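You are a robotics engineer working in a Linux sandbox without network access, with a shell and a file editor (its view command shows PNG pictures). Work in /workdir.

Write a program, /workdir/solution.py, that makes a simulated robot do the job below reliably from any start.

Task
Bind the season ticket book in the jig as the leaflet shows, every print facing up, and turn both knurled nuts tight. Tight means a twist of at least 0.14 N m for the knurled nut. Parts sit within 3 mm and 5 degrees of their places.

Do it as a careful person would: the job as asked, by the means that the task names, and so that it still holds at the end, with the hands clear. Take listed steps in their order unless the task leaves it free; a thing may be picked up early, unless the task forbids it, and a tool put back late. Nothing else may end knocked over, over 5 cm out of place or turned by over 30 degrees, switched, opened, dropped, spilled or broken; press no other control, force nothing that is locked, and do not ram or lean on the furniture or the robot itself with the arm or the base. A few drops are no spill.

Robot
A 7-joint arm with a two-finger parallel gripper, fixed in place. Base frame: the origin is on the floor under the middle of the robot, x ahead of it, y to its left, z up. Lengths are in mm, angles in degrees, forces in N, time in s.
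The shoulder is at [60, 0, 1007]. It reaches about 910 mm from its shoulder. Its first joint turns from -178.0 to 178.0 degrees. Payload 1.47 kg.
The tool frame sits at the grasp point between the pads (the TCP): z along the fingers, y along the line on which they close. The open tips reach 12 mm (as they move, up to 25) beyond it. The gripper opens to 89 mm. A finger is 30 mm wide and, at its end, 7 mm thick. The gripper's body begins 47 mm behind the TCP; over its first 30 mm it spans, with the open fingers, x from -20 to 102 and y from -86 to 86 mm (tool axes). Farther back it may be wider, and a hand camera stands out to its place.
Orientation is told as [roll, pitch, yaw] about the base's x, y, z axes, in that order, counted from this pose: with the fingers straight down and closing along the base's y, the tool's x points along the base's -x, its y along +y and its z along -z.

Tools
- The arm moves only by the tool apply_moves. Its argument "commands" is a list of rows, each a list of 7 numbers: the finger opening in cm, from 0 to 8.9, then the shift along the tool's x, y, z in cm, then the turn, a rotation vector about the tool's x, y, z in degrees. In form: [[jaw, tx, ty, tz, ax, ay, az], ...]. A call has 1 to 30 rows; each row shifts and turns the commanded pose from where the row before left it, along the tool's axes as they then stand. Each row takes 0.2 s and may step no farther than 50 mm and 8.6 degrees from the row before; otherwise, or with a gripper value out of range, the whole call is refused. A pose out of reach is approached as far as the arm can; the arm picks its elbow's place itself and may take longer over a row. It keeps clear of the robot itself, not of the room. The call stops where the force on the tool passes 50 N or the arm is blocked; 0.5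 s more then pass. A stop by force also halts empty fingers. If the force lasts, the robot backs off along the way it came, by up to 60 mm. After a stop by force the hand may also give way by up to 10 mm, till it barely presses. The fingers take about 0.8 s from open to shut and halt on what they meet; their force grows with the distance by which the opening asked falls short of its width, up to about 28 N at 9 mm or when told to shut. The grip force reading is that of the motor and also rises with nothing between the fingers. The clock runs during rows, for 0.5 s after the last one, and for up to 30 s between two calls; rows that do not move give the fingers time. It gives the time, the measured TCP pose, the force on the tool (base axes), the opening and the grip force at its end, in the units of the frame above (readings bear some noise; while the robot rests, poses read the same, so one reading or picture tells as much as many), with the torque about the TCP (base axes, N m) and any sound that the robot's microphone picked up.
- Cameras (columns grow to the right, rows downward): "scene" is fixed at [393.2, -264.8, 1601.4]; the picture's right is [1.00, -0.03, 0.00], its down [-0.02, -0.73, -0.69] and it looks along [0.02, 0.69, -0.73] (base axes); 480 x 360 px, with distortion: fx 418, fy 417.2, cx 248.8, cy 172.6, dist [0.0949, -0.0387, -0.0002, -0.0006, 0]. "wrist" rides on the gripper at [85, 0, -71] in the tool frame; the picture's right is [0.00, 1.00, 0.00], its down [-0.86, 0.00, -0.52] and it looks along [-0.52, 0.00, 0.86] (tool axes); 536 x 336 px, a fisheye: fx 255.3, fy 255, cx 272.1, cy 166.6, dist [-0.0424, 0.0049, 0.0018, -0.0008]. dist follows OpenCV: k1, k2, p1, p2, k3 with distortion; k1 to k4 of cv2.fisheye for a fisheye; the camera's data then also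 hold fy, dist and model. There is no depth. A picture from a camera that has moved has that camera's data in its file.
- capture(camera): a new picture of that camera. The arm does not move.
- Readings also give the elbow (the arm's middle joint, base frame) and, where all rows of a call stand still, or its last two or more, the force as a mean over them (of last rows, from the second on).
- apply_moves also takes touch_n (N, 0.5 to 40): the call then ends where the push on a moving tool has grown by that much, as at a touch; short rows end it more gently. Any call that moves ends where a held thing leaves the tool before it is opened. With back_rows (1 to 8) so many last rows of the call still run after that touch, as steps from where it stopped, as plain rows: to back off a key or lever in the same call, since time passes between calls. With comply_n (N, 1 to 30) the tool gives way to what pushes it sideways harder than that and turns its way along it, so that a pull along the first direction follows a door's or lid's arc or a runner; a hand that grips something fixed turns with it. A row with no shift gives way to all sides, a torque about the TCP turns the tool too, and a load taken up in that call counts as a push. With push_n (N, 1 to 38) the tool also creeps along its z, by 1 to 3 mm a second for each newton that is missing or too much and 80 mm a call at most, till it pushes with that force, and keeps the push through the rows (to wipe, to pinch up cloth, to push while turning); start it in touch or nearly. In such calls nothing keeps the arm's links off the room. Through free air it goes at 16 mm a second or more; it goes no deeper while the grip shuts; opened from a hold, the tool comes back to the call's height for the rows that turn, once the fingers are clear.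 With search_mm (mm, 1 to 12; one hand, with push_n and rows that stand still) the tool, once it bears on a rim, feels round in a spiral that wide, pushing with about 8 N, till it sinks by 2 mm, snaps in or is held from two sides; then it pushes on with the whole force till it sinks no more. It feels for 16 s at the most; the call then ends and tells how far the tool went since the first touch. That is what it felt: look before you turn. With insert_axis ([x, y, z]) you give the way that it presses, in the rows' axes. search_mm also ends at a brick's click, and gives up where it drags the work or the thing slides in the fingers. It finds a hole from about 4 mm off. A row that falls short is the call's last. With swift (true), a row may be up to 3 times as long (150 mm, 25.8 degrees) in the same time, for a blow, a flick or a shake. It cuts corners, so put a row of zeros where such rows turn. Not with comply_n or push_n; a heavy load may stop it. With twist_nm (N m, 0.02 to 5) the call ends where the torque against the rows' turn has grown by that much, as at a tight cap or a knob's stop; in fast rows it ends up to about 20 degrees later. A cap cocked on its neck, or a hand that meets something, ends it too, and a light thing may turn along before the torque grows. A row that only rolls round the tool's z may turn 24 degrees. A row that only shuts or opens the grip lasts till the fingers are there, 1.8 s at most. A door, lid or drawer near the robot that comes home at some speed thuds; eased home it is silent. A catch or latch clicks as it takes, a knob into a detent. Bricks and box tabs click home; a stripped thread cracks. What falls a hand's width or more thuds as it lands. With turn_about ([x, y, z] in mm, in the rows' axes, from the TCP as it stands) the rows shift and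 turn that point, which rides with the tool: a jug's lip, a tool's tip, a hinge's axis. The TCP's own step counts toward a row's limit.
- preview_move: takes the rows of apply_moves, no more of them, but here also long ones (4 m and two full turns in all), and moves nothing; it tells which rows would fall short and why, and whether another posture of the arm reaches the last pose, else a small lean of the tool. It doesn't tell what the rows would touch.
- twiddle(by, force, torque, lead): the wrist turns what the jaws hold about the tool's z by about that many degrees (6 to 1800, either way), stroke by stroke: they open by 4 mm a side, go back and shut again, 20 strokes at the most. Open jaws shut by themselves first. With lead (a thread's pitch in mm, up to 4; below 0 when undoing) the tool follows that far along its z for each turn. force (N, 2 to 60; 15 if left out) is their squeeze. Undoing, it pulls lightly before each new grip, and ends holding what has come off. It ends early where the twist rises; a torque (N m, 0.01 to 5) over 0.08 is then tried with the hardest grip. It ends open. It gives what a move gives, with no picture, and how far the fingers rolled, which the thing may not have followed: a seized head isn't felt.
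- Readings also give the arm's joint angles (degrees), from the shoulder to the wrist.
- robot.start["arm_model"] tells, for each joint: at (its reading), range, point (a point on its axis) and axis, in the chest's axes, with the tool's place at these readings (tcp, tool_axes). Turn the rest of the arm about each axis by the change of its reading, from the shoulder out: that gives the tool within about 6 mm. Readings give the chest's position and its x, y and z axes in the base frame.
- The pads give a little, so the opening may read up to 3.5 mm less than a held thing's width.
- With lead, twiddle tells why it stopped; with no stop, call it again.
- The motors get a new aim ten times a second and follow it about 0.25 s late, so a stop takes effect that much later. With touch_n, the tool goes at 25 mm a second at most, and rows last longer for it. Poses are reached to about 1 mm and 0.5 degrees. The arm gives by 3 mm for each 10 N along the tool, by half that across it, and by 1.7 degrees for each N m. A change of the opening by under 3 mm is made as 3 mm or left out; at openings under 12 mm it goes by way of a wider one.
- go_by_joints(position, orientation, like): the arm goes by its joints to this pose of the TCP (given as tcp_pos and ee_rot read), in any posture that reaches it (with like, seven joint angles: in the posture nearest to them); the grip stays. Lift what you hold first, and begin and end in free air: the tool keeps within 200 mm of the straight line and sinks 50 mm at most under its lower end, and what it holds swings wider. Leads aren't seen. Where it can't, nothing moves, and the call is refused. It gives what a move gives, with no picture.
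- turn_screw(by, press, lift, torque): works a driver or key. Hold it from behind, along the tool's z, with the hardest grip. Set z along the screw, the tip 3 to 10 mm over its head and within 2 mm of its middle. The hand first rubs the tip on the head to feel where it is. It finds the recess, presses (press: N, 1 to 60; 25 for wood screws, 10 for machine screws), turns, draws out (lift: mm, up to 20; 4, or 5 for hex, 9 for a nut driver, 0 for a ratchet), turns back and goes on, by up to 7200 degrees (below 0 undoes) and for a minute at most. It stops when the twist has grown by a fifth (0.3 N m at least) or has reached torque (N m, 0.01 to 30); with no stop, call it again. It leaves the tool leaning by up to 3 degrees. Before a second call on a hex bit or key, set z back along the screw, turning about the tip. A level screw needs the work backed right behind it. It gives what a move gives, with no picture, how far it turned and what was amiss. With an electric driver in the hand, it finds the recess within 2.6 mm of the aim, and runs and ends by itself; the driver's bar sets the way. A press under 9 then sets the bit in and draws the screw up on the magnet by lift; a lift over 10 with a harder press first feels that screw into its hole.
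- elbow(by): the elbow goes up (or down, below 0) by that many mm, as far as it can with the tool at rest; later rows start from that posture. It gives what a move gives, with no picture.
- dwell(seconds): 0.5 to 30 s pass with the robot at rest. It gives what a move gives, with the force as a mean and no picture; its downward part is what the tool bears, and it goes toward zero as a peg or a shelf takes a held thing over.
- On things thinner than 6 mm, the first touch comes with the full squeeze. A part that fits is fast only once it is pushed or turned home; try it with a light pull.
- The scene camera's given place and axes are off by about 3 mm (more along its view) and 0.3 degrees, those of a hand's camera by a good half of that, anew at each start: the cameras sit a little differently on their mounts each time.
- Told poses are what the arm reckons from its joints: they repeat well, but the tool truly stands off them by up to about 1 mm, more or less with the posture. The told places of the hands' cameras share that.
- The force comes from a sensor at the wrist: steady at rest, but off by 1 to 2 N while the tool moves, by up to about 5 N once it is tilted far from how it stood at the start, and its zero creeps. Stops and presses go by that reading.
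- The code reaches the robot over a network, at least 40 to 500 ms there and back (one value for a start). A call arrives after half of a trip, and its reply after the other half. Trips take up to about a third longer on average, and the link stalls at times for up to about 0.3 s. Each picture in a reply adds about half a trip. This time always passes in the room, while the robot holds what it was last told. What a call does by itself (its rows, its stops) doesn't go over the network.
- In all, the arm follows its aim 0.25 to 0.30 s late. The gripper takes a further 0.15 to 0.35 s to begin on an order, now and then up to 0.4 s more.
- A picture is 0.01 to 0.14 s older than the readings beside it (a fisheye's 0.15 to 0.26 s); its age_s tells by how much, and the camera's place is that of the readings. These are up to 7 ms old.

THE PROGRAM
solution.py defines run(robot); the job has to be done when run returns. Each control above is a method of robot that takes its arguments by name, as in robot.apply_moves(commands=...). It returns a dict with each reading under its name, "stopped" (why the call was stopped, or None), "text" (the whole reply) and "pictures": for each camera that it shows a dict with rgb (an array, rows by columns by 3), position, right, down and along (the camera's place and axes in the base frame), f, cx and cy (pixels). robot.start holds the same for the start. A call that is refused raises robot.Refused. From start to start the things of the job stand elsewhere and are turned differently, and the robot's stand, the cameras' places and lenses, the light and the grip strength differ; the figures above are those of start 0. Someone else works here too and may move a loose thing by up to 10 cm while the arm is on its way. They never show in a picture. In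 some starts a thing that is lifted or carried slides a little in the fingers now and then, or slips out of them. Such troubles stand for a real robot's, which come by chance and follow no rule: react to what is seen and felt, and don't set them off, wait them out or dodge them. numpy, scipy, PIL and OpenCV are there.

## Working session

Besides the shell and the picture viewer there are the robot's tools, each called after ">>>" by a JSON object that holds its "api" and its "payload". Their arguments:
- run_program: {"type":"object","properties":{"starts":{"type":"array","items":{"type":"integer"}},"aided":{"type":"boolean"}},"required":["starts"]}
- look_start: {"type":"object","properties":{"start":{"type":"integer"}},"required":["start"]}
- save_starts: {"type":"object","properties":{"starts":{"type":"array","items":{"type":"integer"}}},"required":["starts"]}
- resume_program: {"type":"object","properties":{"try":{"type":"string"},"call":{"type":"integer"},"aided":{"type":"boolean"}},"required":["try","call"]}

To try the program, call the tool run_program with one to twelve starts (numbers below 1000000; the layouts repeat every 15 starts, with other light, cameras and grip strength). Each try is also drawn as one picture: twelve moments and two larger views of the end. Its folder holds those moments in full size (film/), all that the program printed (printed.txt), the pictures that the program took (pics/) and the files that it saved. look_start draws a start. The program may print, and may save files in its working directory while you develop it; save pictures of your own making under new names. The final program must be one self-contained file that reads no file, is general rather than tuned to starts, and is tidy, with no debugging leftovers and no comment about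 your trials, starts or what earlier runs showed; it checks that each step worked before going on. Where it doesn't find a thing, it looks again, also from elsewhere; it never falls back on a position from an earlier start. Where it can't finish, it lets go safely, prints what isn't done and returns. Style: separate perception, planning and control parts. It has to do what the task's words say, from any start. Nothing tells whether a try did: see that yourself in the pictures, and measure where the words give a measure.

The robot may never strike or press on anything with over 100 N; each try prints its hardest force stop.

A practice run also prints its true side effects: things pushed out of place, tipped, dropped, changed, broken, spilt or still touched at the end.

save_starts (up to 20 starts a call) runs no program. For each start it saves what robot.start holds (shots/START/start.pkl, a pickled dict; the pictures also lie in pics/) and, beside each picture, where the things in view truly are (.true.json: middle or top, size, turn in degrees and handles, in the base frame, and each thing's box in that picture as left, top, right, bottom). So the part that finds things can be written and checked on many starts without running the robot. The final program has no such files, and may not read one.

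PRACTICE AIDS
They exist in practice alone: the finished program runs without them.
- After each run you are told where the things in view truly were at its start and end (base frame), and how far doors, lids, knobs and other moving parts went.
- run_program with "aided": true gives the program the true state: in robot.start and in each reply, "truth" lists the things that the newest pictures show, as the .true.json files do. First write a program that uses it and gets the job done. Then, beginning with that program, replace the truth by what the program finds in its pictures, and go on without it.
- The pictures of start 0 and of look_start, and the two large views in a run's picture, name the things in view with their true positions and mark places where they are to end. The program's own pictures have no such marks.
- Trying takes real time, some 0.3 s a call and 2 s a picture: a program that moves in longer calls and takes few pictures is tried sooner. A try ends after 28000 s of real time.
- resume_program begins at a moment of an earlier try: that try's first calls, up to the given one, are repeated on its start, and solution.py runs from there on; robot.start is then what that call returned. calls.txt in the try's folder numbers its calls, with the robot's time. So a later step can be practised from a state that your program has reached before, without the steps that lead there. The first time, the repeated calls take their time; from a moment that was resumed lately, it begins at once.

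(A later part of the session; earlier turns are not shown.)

View /workdir/v/a.png

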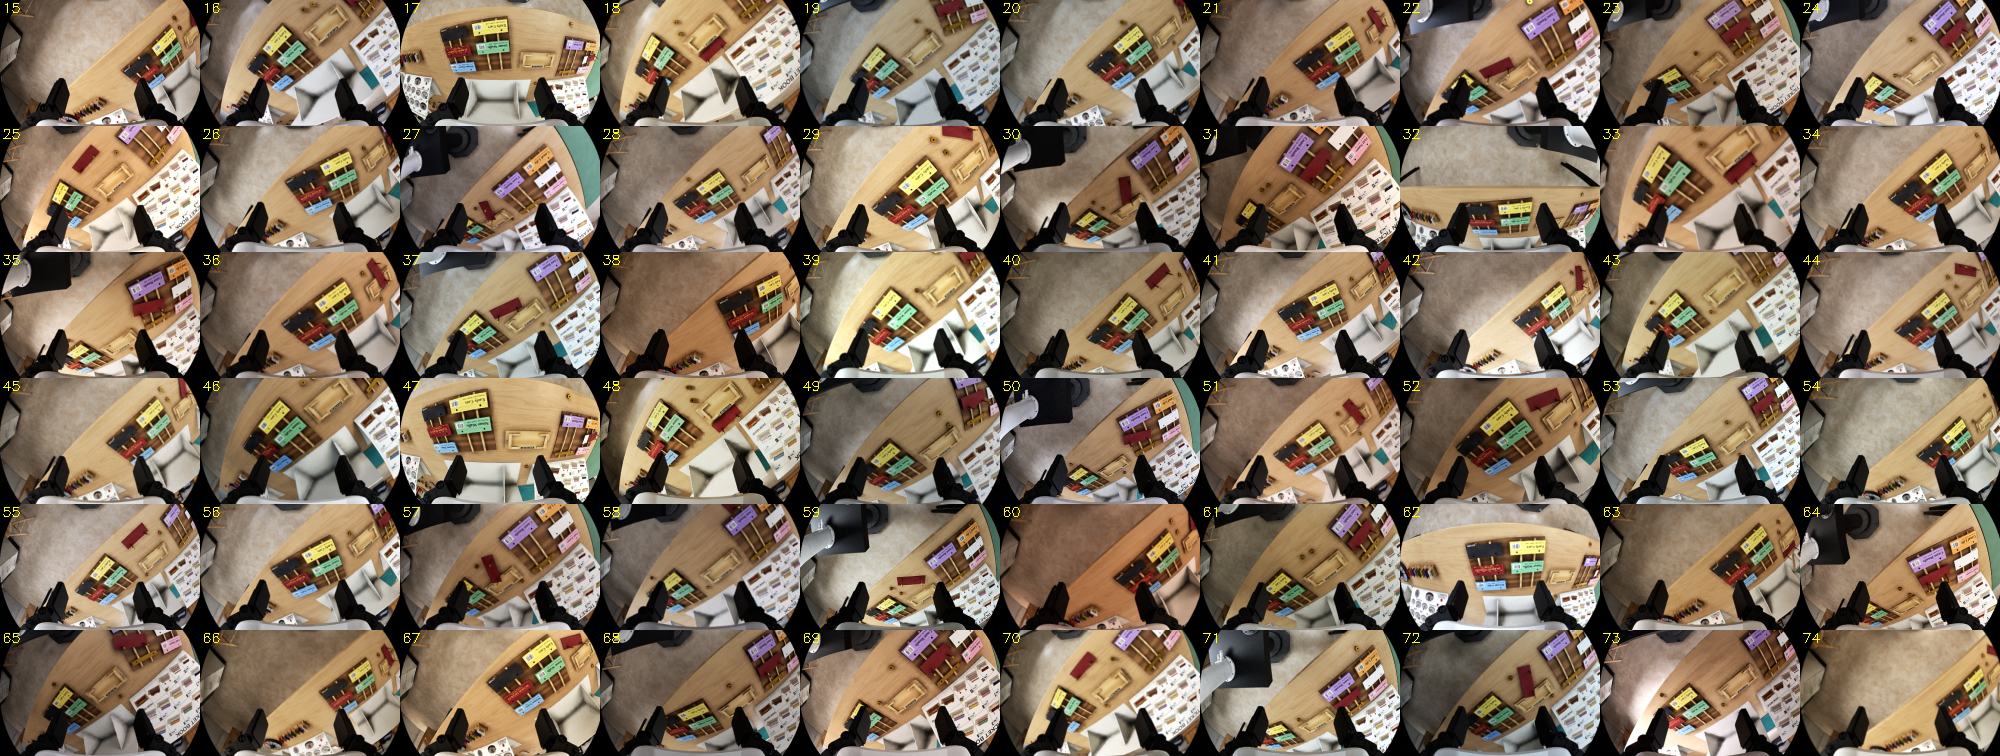

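View /workdir/v/b.png

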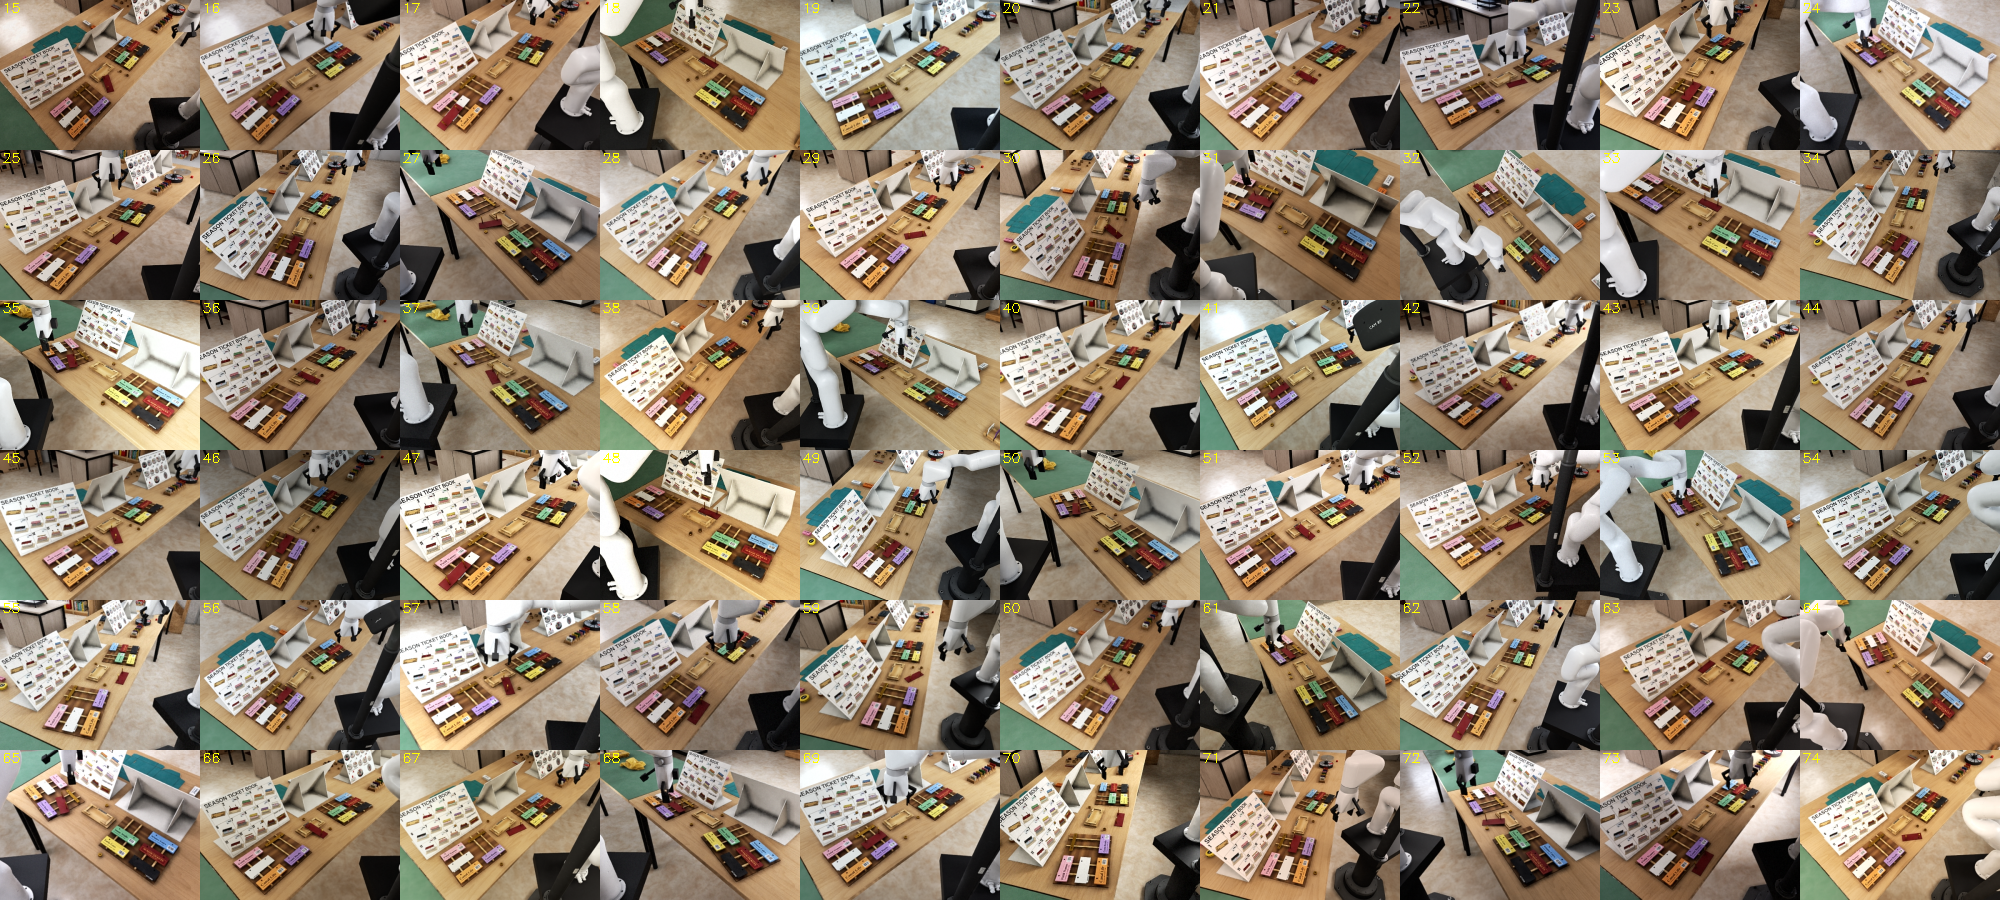

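```bash
cd /workdir; ls; ls dev runs; cat dev/geo.py dev/hand.py dev/view.py
```

```text
dev
pics
runs
shots
solution.py
start0
v
dev:
arm.py
base.py
dbg.py
e1.py
e2.py
e3.py
e4.py
e5.py
geo.py
hand.py
reach_test.py
show.py
view.py

runs:
002_start1
003_start0
004_start0
005_start0
006_start0
007_start11
007_start2
"""Bind the season ticket book: back cover into the jig, the sheets and the strap onto its posts, two nuts on top.

The file has four parts: geometry, perception, planning and control. Lengths are in mm, angles in degrees, and a
pose is a 4 x 4 matrix. The frame of a sheet, a cover or the strap lies on its top face, midway between its holes
(or posts), with x along its length and y towards the bound edge.
"""
from collections import namedtuple

import cv2
import numpy as np
from scipy.spatial.transform import Rotation

# ---------------------------------------------------------------------------------------------------------------
# Geometry
# ---------------------------------------------------------------------------------------------------------------

FINGERS_DOWN = np.diag([-1.0, 1.0, -1.0, 1.0])


def shift(x=0.0, y=0.0, z=0.0):
    pose = np.eye(4)
    pose[:3, 3] = x, y, z
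    return pose


def turn(x=0.0, y=0.0, z=0.0):
    """Pose that turns by the given rotation vector."""
    pose = np.eye(4)
    pose[:3, :3] = Rotation.from_rotvec([x, y, z], degrees=True).as_matrix()
    return pose


def nudge(step):
    """Pose made of three shifts and a rotation vector."""
    return shift(*step[:3]) @ turn(*step[3:6])


def difference(a, b):
    """The step that leads from pose a to pose b, in the axes of a."""
    between = inverse(a) @ b
    return np.r_[between[:3, 3], Rotation.from_matrix(between[:3, :3]).as_rotvec(degrees=True)]


def inverse(pose):
    result = np.eye(4)
    result[:3, :3] = pose[:3, :3].T
    result[:3, 3] = -pose[:3, :3].T @ pose[:3, 3]
    return result


def transform(pose, points):
    return np.asarray(points, float) @ pose[:3, :3].T + pose[:3, 3]


def place(pose):
    return pose[:3, 3].copy()


def heading(pose):
    return float(np.degrees(np.arctan2(pose[1, 0], pose[0, 0])))


def slope(pose):
    """Angle between the pose's z and the vertical."""
    return float(np.degrees(np.arccos(min(1.0, abs(pose[2, 2])))))


def level(pose):
    return shift(*place(pose)) @ turn(z=heading(pose))


def raised(pose, by):
    return shift(z=by) @ pose


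def at_height(pose, z):
    return raised(pose, z - pose[2, 3])


def wrap(angle):
    return (angle + 180.0) % 360.0 - 180.0


def unit(vectors):
    return vectors / (np.linalg.norm(vectors, axis=-1, keepdims=True) + 1e-9)


SHOULDER = np.array([60.0, 0.0, 1007.0])
LENS_CIRCLE = 262.0
FULL_OPENING = 89.0


def tip_depth(opening):
    """How far the finger tips reach beyond the TCP."""
    return float(np.interp(opening, [0, 12, 20, 30, 40, 52, 60, 70, 80, 89],
                           [24.5, 25.2, 25.2, 24.8, 24.0, 22.6, 21.1, 18.8, 15.8, 12.4]))


def hand_boxes(opening, pad=1.5):
    """Boxes in the tool frame that hold the fingers, their links and the palm."""
    half, tip = opening / 2, tip_depth(opening)
    boxes = [((-26, -54, -150), (26 + pad, 54, -46 + pad))]
    for inner, outer, top, bottom, width in ((half, half + 7, tip - 11, tip, 15), (half, half + 14, tip - 52, tip - 10, 16),
                                             (half - 3, half + 30, tip - 75, tip - 42, 16)):
        for side in (-1, 1):
            low, high = sorted((side * (inner - pad), side * (outer + pad)))
            boxes.append(((-width - pad, low, top), (width + pad, high, bottom + pad)))
    return boxes

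# ---------------------------------------------------------------------------------------------------------------
# Perception
# ---------------------------------------------------------------------------------------------------------------


class View:
    """A picture together with the camera that took it."""

    def __init__(self, picture, tool=None, opening=None):
        self.image = np.asarray(picture["rgb"], np.float32)
        left, _, right = np.linalg.svd(np.array([picture["right"], picture["down"], picture["along"]], float).T)
        self.told = shift(*picture["position"])
        self.told[:3, :3] = left @ right
        self.pose = self.told
        self.focal = np.array([picture["f"], picture.get("fy", picture["f"])], float)
        self.centre = np.array([picture["cx"], picture["cy"]], float)
        self.dist = np.r_[np.asarray(picture.get("dist", []), float), np.zeros(5)][:5]
        self.fisheye = picture.get("model") == "fisheye"
        self.tool = tool
        self.opening = opening

    def correct(self, mount):
        """Apply a correction of the camera's mounting, given in its own axes."""
        self.pose = self.told @ nudge(mount)
        return self

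    def project(self, points):
        q = transform(inverse(self.pose), points)
        k = self.dist
        if self.fisheye:
            radius = np.hypot(q[..., 0], q[..., 1]) + 1e-9
            t = np.arctan2(radius, q[..., 2])
            t2 = t * t
            flat = q[..., :2] * (t * (1 + t2 * (k[0] + t2 * (k[1] + t2 * (k[2] + t2 * k[3])))) / radius)[..., None]
        else:
            a, b = np.moveaxis(np.clip(q[..., :2] / np.maximum(q[..., 2:], 1.0), -1.2, 1.2), -1, 0)
            r2 = a * a + b * b
            gain = 1 + r2 * (k[0] + r2 * (k[1] + r2 * k[4]))
            flat = np.stack([a * gain + 2 * k[2] * a * b + k[3] * (r2 + 2 * a * a),
                             b * gain + 2 * k[3] * a * b + k[2] * (r2 + 2 * b * b)], -1)
        return flat * self.focal + self.centre

    def sample(self, pixels, image=None):
        pixels = np.asarray(pixels, np.float32)
        flat = pixels.reshape(-1, pixels.shape[-2], 2)
        image = self.image if image is None else image
        values = cv2.remap(image, flat[..., 0], flat[..., 1], cv2.INTER_CUBIC, borderMode=cv2.BORDER_REPLICATE)
        return values.reshape(pixels.shape[:-1] + image.shape[2:])

    def shows(self, points, margin=3):
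        """Which points lie in the picture and are not hidden by the hand."""
        pixels = self.project(points)
        rows, columns = self.image.shape[:2]
        inside = ((pixels >= margin) & (pixels <= [columns - 1 - margin, rows - 1 - margin])).all(-1)
        if self.fisheye:
            inside &= np.linalg.norm(pixels - self.centre, axis=-1) < LENS_CIRCLE - margin
        if self.tool is not None:
            to_tool = inverse(self.tool)
            inside &= ~hidden(transform(to_tool, place(self.pose)), transform(to_tool, points), hand_boxes(self.opening))
        return inside

    def plan(self, pose, size, pitch):
        """The picture as it lies on the xy plane of a pose: colours, which cells show, and the cells' places."""
        xs, ys = (np.arange(-(n // 2), n // 2 + 1) * pitch for n in np.int32(np.array(size) / pitch))
        points = transform(pose, np.stack(np.meshgrid(xs, ys, [0.0]), -1)[:, :, 0])
        return np.clip(self.sample(self.project(points)), 0, 255), self.shows(points), points


def hidden(eye, points, boxes):
    """Which points a set of axis-aligned boxes, each (low corner, high corner), hides from the eye."""
    ray = points - eye
    ray = np.where(np.abs(ray) < 1e-6, 1e-6, ray)
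    result = np.zeros(points.shape[:-1], bool)
    for low, high in boxes:
        a, b = (np.array(low) - eye) / ray, (np.array(high) - eye) / ray
        enter, leave = np.minimum(a, b).max(-1), np.maximum(a, b).min(-1)
        result |= (enter < leave) & (leave > 0) & (enter < 1)
    return result
```

```bash
cd /workdir; cat dev/arm.py dev/dbg.py dev/e5.py dev/show.py; cat dev/base.py
```

```text
# ---------------------------------------------------------------------------------------------------------------
# Control
# ---------------------------------------------------------------------------------------------------------------


class Arm:
    """Moves the tool to poses of the base frame and keeps track of the pose last commanded."""

    def __init__(self, robot):
        self.robot = robot
        self.mount = np.zeros(6)
        self.read(robot.start)
        self.aim = self.pose
        self.jaw = FULL_OPENING

    def read(self, reply):
        self.pose = shift(*reply["tcp_pos"])
        self.pose[:3, :3] = Rotation.from_euler("xyz", reply["ee_rot"], degrees=True).as_matrix()
        self.pose = self.pose @ FINGERS_DOWN
        self.force = np.array(reply["wrist_force"], float)
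        self.moment = np.array(reply["moment"], float)
        self.opening = float(reply["grip_width"])
        self.squeeze = float(reply["gripper_force"])
        self.joints = np.array(reply["joint angles"], float)
        self.stopped = reply["stopped"]
        self.text = reply["text"]

    def look(self):
        picture = self.robot.capture(camera="wrist")["pictures"]["wrist"]
        return View(picture, self.pose, self.opening).correct(self.mount)

    def overview(self):
        return View(self.robot.capture(camera="scene")["pictures"]["scene"])

    def follow(self, path, rest=1, **options):
        """Run through closely spaced poses. Returns whether the tool got to the last one."""
        path = list(path) + [path[-1]] * rest
        for first in range(0, len(path), 30):
            poses = [self.aim] + path[first:first + 30]
            steps = [difference(a, b) for a, b in zip(poses, poses[1:])]
            rows = [[self.jaw / 10, *(step[:3] / 10).tolist(), *step[3:].tolist()] for step in steps]
            self.read(self.robot.apply_moves(commands=rows, **options))
            if self.stopped:
                self.aim = nearest_on(poses, self.pose)
                return False
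            self.aim = poses[-1]
        return True

    def move(self, target, step=40.0, rest=1, **options):
        return self.follow(line(self.aim, target, step), rest, **options)

    def grip(self, jaw):
        self.jaw = float(jaw)
        return self.follow([self.aim], rest=1)

    def reposture(self, target):
        """Go to a pose in the plain posture: elbow up, the arm in one upright plane."""
        spin = wrist_spin(target)
        like = [bearing(target), 10.0, 0.0, 100.0, 0.0, 70.0, spin]
        angles = Rotation.from_matrix((target @ FINGERS_DOWN)[:3, :3]).as_euler("xyz", degrees=True)
        self.read(self.robot.go_by_joints(position=place(target).tolist(), orientation=angles.tolist(), like=like))
        self.aim = self.pose if self.stopped else target


def line(start, end, step):
    """Poses along the straight way from start to end, at most a step apart."""
    rotation = difference(start, end)[3:]
    way = place(end) - place(start)
    count = int(max(1, np.ceil(np.linalg.norm(way) / step), np.ceil(np.linalg.norm(rotation) / 8.0)))
    return [shift(*way * t) @ start @ turn(*rotation * t) for t in np.arange(1, count + 1) / count]


def nearest_on(path, pose):
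    """The pose on a path that lies nearest to the given one."""
    fine = [path[0]] + [p for a, b in zip(path, path[1:]) for p in line(a, b, max(0.1, np.linalg.norm(place(b) - place(a)) / 40))]
    return min(fine, key=lambda p: np.linalg.norm(difference(p, pose)))


def bearing(pose):
    return float(np.degrees(np.arctan2(pose[1, 3] - SHOULDER[1], pose[0, 3] - SHOULDER[0])))


def wrist_spin(pose):
    """About the angle of the last joint at a tool pose."""
    return wrap(bearing(pose) - heading(pose))


def stretch(pose):
    """Distance from the shoulder to the wrist that a tool pose asks for."""
    flange = place(pose) - 247.0 * pose[:3, 2] - SHOULDER
    along = flange @ pose[:3, 2]
    return float(np.hypot(along, np.sqrt(flange @ flange - along ** 2) - 76.0))


def swing(start, end, step=45.0):
    """Poses from start to end, turning the wrist the way that its range allows."""
    spin = wrist_spin(start), wrist_spin(end)
    yaw = bearing(start) - spin[0], bearing(start) + wrap(bearing(end) - bearing(start)) - spin[1]
    lean = [difference(turn(z=y) @ turn(x=180), shift(*-place(p)) @ p)[3:] for y, p in zip(yaw, (start, end))]
    way = place(end) - place(start)
    count = int(max(1, np.ceil(np.linalg.norm(way) / step),
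                    np.ceil(np.hypot(yaw[1] - yaw[0], np.linalg.norm(lean[1] - lean[0])) / 7.5)))
    return [shift(*place(start) + way * t) @ turn(z=yaw[0] + (yaw[1] - yaw[0]) * t) @ turn(x=180)
            @ turn(*lean[0] + (lean[1] - lean[0]) * t) for t in np.arange(1, count + 1) / count]

import pickle
def say(a,tag=''):
    e=difference(a.aim,a.pose)
    print(tag,'p',np.round(place(a.pose),1),'err',np.round(e,2),'F',a.force,'M',a.moment,'w',a.opening,a.squeeze,'J',a.joints,(a.stopped or '')[:70],a.text.split('\n')[0])
def snap(a,name):
    rep=a.robot.capture(camera='wrist')
    d=dict(pic=rep['pictures']['wrist'],tool=a.pose,opening=a.opening,truth=rep.get('truth'),mount=a.mount)
    pickle.dump(d,open(name+'.pkl','wb'))
    return View(d['pic'],a.pose,a.opening).correct(a.mount),rep.get('truth')
def true_pose(t):
    s=t['size']; P=shift(*t['centre'])@turn(z=t['yaw'])
    if 'nut' in t['name']: return P@shift(z=5.5)
    if 'back' in t['name']: return P@shift(y=16,z=-26.5)
    if 'strap' in t['name']: return P@shift(z=1.5)
    return P@shift(y=s[1]/2-10,z=s[2]/2)
JIGS={}
def run(robot):
    a=Arm(robot)
    T=robot.start['truth']
    N={t['name']:t for t in T if 'nut' not in t['name']}
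    nuts=[t for t in T if 'nut' in t['name']]
    mid=(np.array(N['green ticket pad']['centre'])+N['binding strap']['centre'])/2
    b=bearing(shift(*mid))
    home=shift(*SHOULDER)@turn(z=b)@shift(x=380,z=0)@turn(z=-90)@FINGERS_DOWN
    home=shift(*SHOULDER)@turn(z=b)@shift(x=380,z=0)@turn(z=90)@turn(x=180)
    a.reposture(home); say(a,'home')
    snap(a,'home')
    def visit(G,name):
        a.follow(line(a.aim,at_height(a.aim,880),45)+swing(at_height(a.aim,880),at_height(G,880))+line(at_height(G,880),G,40),rest=2); say(a,name)
        snap(a,name)
    for n in ['back cover','purple ticket pad','orange ticket pad','white divider','pink ticket pad','binding strap','green ticket pad','yellow ticket pad','black divider','front cover','blue ticket pad']:
        t=N[n]; P=shift(*t['centre'])@turn(z=t['yaw'])
        best=None
        for off,lean in ((0,0),(0,8),(49,8),(49,15),(49,22),(49,30)):
            for side in (0,180):
                G=P@turn(z=side)@FINGERS_DOWN@shift(x=-off)@turn(y=lean)@shift(z=-19)
                H=raised(G,65)
                if best is None and max(stretch(G),stretch(H))<642 and abs(wrist_spin(G))<155: best=H
        visit(best,n.split()[0])
    for i,t in enumerate(nuts):
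        P=shift(*t['centre']); G=P@turn(z=bearing(P)+150)@turn(x=180)
        visit(raised(G,90),f'nut{i}')
import sys,pickle,cv2,numpy as np
def load(f):
    d=pickle.load(open(f,'rb'))
    if 'pic' in d: return d['pic']
    p=d['pictures']; return list(p.values())[0] if len(p)==1 else p['wrist']
def sheet(out,ims,cols):
    ims=list(ims)
    while len(ims)%cols: ims.append(ims[0]*0)
    cv2.imwrite(out,np.vstack([np.hstack(ims[i:i+cols]) for i in range(0,len(ims),cols)]))
if __name__=='__main__':
    out,sc,cols=sys.argv[1],float(sys.argv[2]),int(sys.argv[3])
    ims=[cv2.resize((load(f)['rgb'][...,::-1] if f.endswith('pkl') else cv2.imread(f)),(int(536*sc),int(336*sc)),interpolation=cv2.INTER_CUBIC if sc>1 else cv2.INTER_AREA) for f in sys.argv[4:]]
    for im,f in zip(ims,sys.argv[4:]): cv2.putText(im,f.split('/')[-1][:-4],(2,12),0,.45,(0,255,255))
    sheet(out,ims,cols)
import numpy as np, cv2, pickle, time
from scipy.spatial.transform import Rotation as Rot
R0 = np.diag([-1.0, 1.0, -1.0])
def rz(d):
    a=np.radians(d); c,s=np.cos(a),np.sin(a)
    return np.array([[c,-s,0],[s,c,0],[0,0,1.0]])
def rpy(e):
    return Rot.from_euler('xyz', e, degrees=True).as_matrix() @ R0
def down(yaw): return rz(yaw) @ R0
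class Cam:
    def __init__(s,p):
        s.rgb=p.get('rgb'); s.pos=np.array(p['position'],float)
        M=np.array([p['right'],p['down'],p['along']],float)
        u,_,vt=np.linalg.svd(M); s.M=u@vt
        s.f=p['f']; s.fy=p.get('fy',p['f']); s.cx=p['cx']; s.cy=p['cy']
        s.dist=np.array(p.get('dist',[0]*5),float); s.fish=p.get('model')=='fisheye'
    def project(s,P):
        P=np.asarray(P,float); q=(P-s.pos)@s.M.T; k=s.dist
        if s.fish:
            r=np.hypot(q[...,0],q[...,1])+1e-9; t=np.arctan2(r,q[...,2]); t2=t*t
            d=t*(1+t2*(k[0]+t2*(k[1]+t2*(k[2]+t2*k[3]))))/r
            x,y=q[...,0]*d,q[...,1]*d
        else:
            a,b=q[...,0]/q[...,2],q[...,1]/q[...,2]; r2=a*a+b*b
            g=1+r2*(k[0]+r2*(k[1]+r2*k[4]))
            x=a*g+2*k[2]*a*b+k[3]*(r2+2*a*a); y=b*g+k[2]*(r2+2*b*b)+2*k[3]*a*b
        return np.stack([s.f*x+s.cx,s.fy*y+s.cy],-1)
    def ray(s,uv):
        uv=np.asarray(uv,float); x=(uv[...,0]-s.cx)/s.f; y=(uv[...,1]-s.cy)/s.fy; k=s.dist
        if s.fish:
            d=np.hypot(x,y)+1e-9; t=d.copy()
            for _ in range(12):
                t2=t*t; t=d/(1+t2*(k[0]+t2*(k[1]+t2*(k[2]+t2*k[3]))))
            q=np.stack([x/d*np.sin(t),y/d*np.sin(t),np.cos(t)],-1)
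        else:
            a,b=x.copy(),y.copy()
            for _ in range(12):
                r2=a*a+b*b; g=1+r2*(k[0]+r2*(k[1]+r2*k[4]))
                a,b=(x-2*k[2]*a*b-k[3]*(r2+2*a*a))/g,(y-k[2]*(r2+2*b*b)-2*k[3]*a*b)/g
            q=np.stack([a,b,np.ones_like(a)],-1); q/=np.linalg.norm(q,axis=-1,keepdims=True)
        return q@s.M
    def onz(s,uv,z):
        d=s.ray(uv); return s.pos+d*((z-s.pos[2])/d[...,2])[...,None]
    def ortho(s,c,yaw,w,h,res,z):
        xs=(np.arange(int(w/res))+.5)*res-w/2; ys=h/2-(np.arange(int(h/res))+.5)*res
        X,Y=np.meshgrid(xs,ys); P=np.stack([X,Y,0*X],-1)@rz(yaw).T+[c[0],c[1],z]
        uv=s.project(P).astype(np.float32)
        return cv2.remap(s.rgb,uv[...,0],uv[...,1],cv2.INTER_CUBIC)
class Arm:
    def __init__(s,robot):
        s.r=robot; s.take(robot.start); s.jaw=robot.start['grip_width']; s.cp=s.p.copy(); s.cR=s.R.copy()
    def take(s,rep):
        s.rep=rep; s.p=np.array(rep['tcp_pos'],float); s.R=rpy(rep['ee_rot']); return rep
    def rows(s,p0,R0_,p,R,jaw,step=40,turn=8):
        rv=Rot.from_matrix(R0_.T@R).as_rotvec(degrees=True)
        n=int(max(1,np.ceil(np.linalg.norm(p-p0)/step),np.ceil(np.linalg.norm(rv)/turn)))
        out=[]; Rc=R0_.copy(); dR=Rot.from_rotvec(rv/n,degrees=True).as_matrix()
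        for i in range(n):
            d=Rc.T@((p-p0)/n); out.append([jaw/10,*(d/10),*(rv/n)]); Rc=Rc@dR
        return [[float(v) for v in r] for r in out]
    def go(s,p=None,R=None,jaw=None,step=40,hold=1,quiet=False,**kw):
        if jaw is not None: s.jaw=jaw
        R=s.cR if R is None else R; p=s.cp if p is None else np.array(p,float)
        rows=s.rows(s.cp,s.cR,p,R,s.jaw,step)+[[s.jaw/10,0,0,0,0,0,0]]*hold
        for i in range(0,len(rows),30):
            s.take(s.r.apply_moves(commands=rows[i:i+30],**kw))
            if s.rep['stopped']: break
        if s.rep['stopped']:
            d=p-s.cp; L=np.linalg.norm(d)
            if L>1e-6 and np.abs(R-s.cR).max()<1e-3: s.cp=s.cp+d/L*((s.p-s.cp)@d/L)
            else: s.cp=s.p.copy(); s.cR=s.R.copy()
        else: s.cp=p.copy(); s.cR=R.copy()
        if not quiet: print('go',np.round(p,1),'->',s.p,np.round(s.p-p,1),s.rep['ee_rot'],'F',s.rep['wrist_force'],s.rep['moment'],'w',s.rep['grip_width'],s.rep['gripper_force'],'stop',(s.rep['stopped'] or '')[:60],'t',s.rep['time_s'],{k:v for k,v in s.rep.items() if 'sound' in k or 'heard' in k})
        return s.rep
    def snap(s,name,cam='wrist'):
        rep=s.r.capture(camera=cam)
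        d=dict(rep); d['p']=s.p; d['R']=s.R; d['joints']=s.rep['joint angles']; d['w']=s.rep['grip_width']
        pickle.dump(d,open(f'{name}.pkl','wb'))
        return Cam(rep['pictures'][cam])
```

```bash
cd /workdir; ls runs/003_start0 runs/005_start0 runs/007_start2; python3 dev/show.py v/a.png 1.5 2 runs/003_start0/j0.pkl runs/003_start0/j1.pkl runs/003_start0/j2.pkl runs/003_start0/j3.pkl; cat shots/0/pics/000_scene.true.json | head -c 2500
```

```text
runs/003_start0:
calls.txt
film
film.png
j0.pkl
j1.pkl
j2.pkl
j3.pkl
j4.pkl
l0.pkl
l1.pkl
l2.pkl
l3.pkl
l4.pkl
l5.pkl
pics
printed.txt
solution.py

runs/005_start0:
b14.pkl
b15.pkl
b16.pkl
b17.pkl
b18.pkl
calls.txt
film
film.png
g0.pkl
g1.pkl
g2.pkl
g3.pkl
g4.pkl
g5.pkl
g6.pkl
g7.pkl
g8.pkl
g9.pkl
n10.pkl
n11.pkl
n12.pkl
n13.pkl
pics
printed.txt
s19.pkl
s20.pkl
solution.py

runs/007_start2:
back.pkl
binding.pkl
black.pkl
blue.pkl
calls.txt
film
film.png
front.pkl
green.pkl
home.pkl
nut0.pkl
nut1.pkl
orange.pkl
pics
pink.pkl
printed.txt
purple.pkl
solution.py
white.pkl
yellow.pkl
{"time_s": 0.0, "things": [{"name": "back cover", "centre": [284.0, 500.0, 776.0], "size": [140.0, 52.0, 60.0], "yaw": 13.0, "tilt": 5, "foot_top_z": [740.0, 812.0], "box": [174, 163, 228, 199]}, {"name": "green ticket pad", "centre": [532.0, 367.0, 758.0], "size": [140.0, 52.0, 6.0], "yaw": -42.0, "tilt": 0, "foot_top_z": [755.0, 761.0], "box": [268, 199, 326, 241]}, {"name": "orange ticket pad", "centre": [-9.0, 687.0, 758.0], "size": [140.0, 52.0, 6.0], "yaw": -45.0, "tilt": 0, "foot_top_z": [755.0, 761.0], "box": [83, 129, 125, 156]}, {"name": "blue ticket pad", "centre": [717.0, 319.0, 758.0], "size": [140.0, 52.0, 6.0], "yaw": -42.0, "tilt": 0, "foot_top_z": [755.0, 761.0], "box": [343, 212, 407, 257]}, {"name": "black divider", "centre":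 [599.0, 186.0, 756.0], "size": [140.0, 59.0, 2.0], "yaw": -42.0, "tilt": 0, "foot_top_z": [755.0, 757.0], "box": [304, 258, 372, 313]}, {"name": "pink ticket pad", "centre": [115.0, 810.0, 758.0], "size": [140.0, 52.0, 6.0], "yaw": -45.0, "tilt": 0, "foot_top_z": [755.0, 761.0], "box": [131, 99, 172, 127]}, {"name": "yellow ticket pad", "centre": [474.0, 302.0, 758.0], "size": [140.0, 52.0, 6.0], "yaw": -42.0, "tilt": 0, "foot_top_z": [755.0, 761.0], "box": [246, 220, 306, 266]}, {"name": "purple ticket pad", "centre": [111.0, 567.0, 758.0], "size": [140.0, 52.0, 6.0], "yaw": -45.0, "tilt": 0, "foot_top_z": [755.0, 761.0], "box": [116, 151, 162, 186]}, {"name": "white divider", "centre": [51.0, 746.0, 756.0], "size": [140.0, 59.0, 2.0], "yaw": -45.0, "tilt": 0, "foot_top_z": [755.0, 757.0], "box": [110, 113, 149, 141]}, {"name": "front cover", "centre": [659.0, 254.0, 756.0], "size": [140.0, 52.0, 3.0], "yaw": -42.0, "tilt": 0, "foot_top_z": [755.0, 758.0], "box": [324, 234, 390, 283]}, {"name": "binding strap", "centre": [235.0, 689.0, 756.0], "size": [132.0, 18.0, 3.0], "yaw": -45.0, "tilt": 0, "foot_top_z": [755.0, 758.0], "box": [170, 127, 203, 149]}, {"name": "knurled nut", "centre": [355.0, 349.0, 745.0], "size": [20.0, 20.0, 11.0], "yaw": 116.0, "tilt": 0, "foot_top_z": [740.0, 751.0], "box": [222, 226, 230, 234]}, {"name": "knurled nut", "centre": [394.0, 397.0, 745.0], "size": [20.0, 20.0, 11.0], "yaw": -77.0, "tilt": 0, "foot_top_z": [740.0, 751.0], "box": [237, 211, 245, 219]}, {"name": "ribbed board", "centre": [113.0, 688.0, 747.0], "size": [320.0, 250.0, 15.0], "yaw": -45.0, "tilt": 0, "foot_top_z": [740.0, 755.0], "box": [79, 102, 213, 193]}]}
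```

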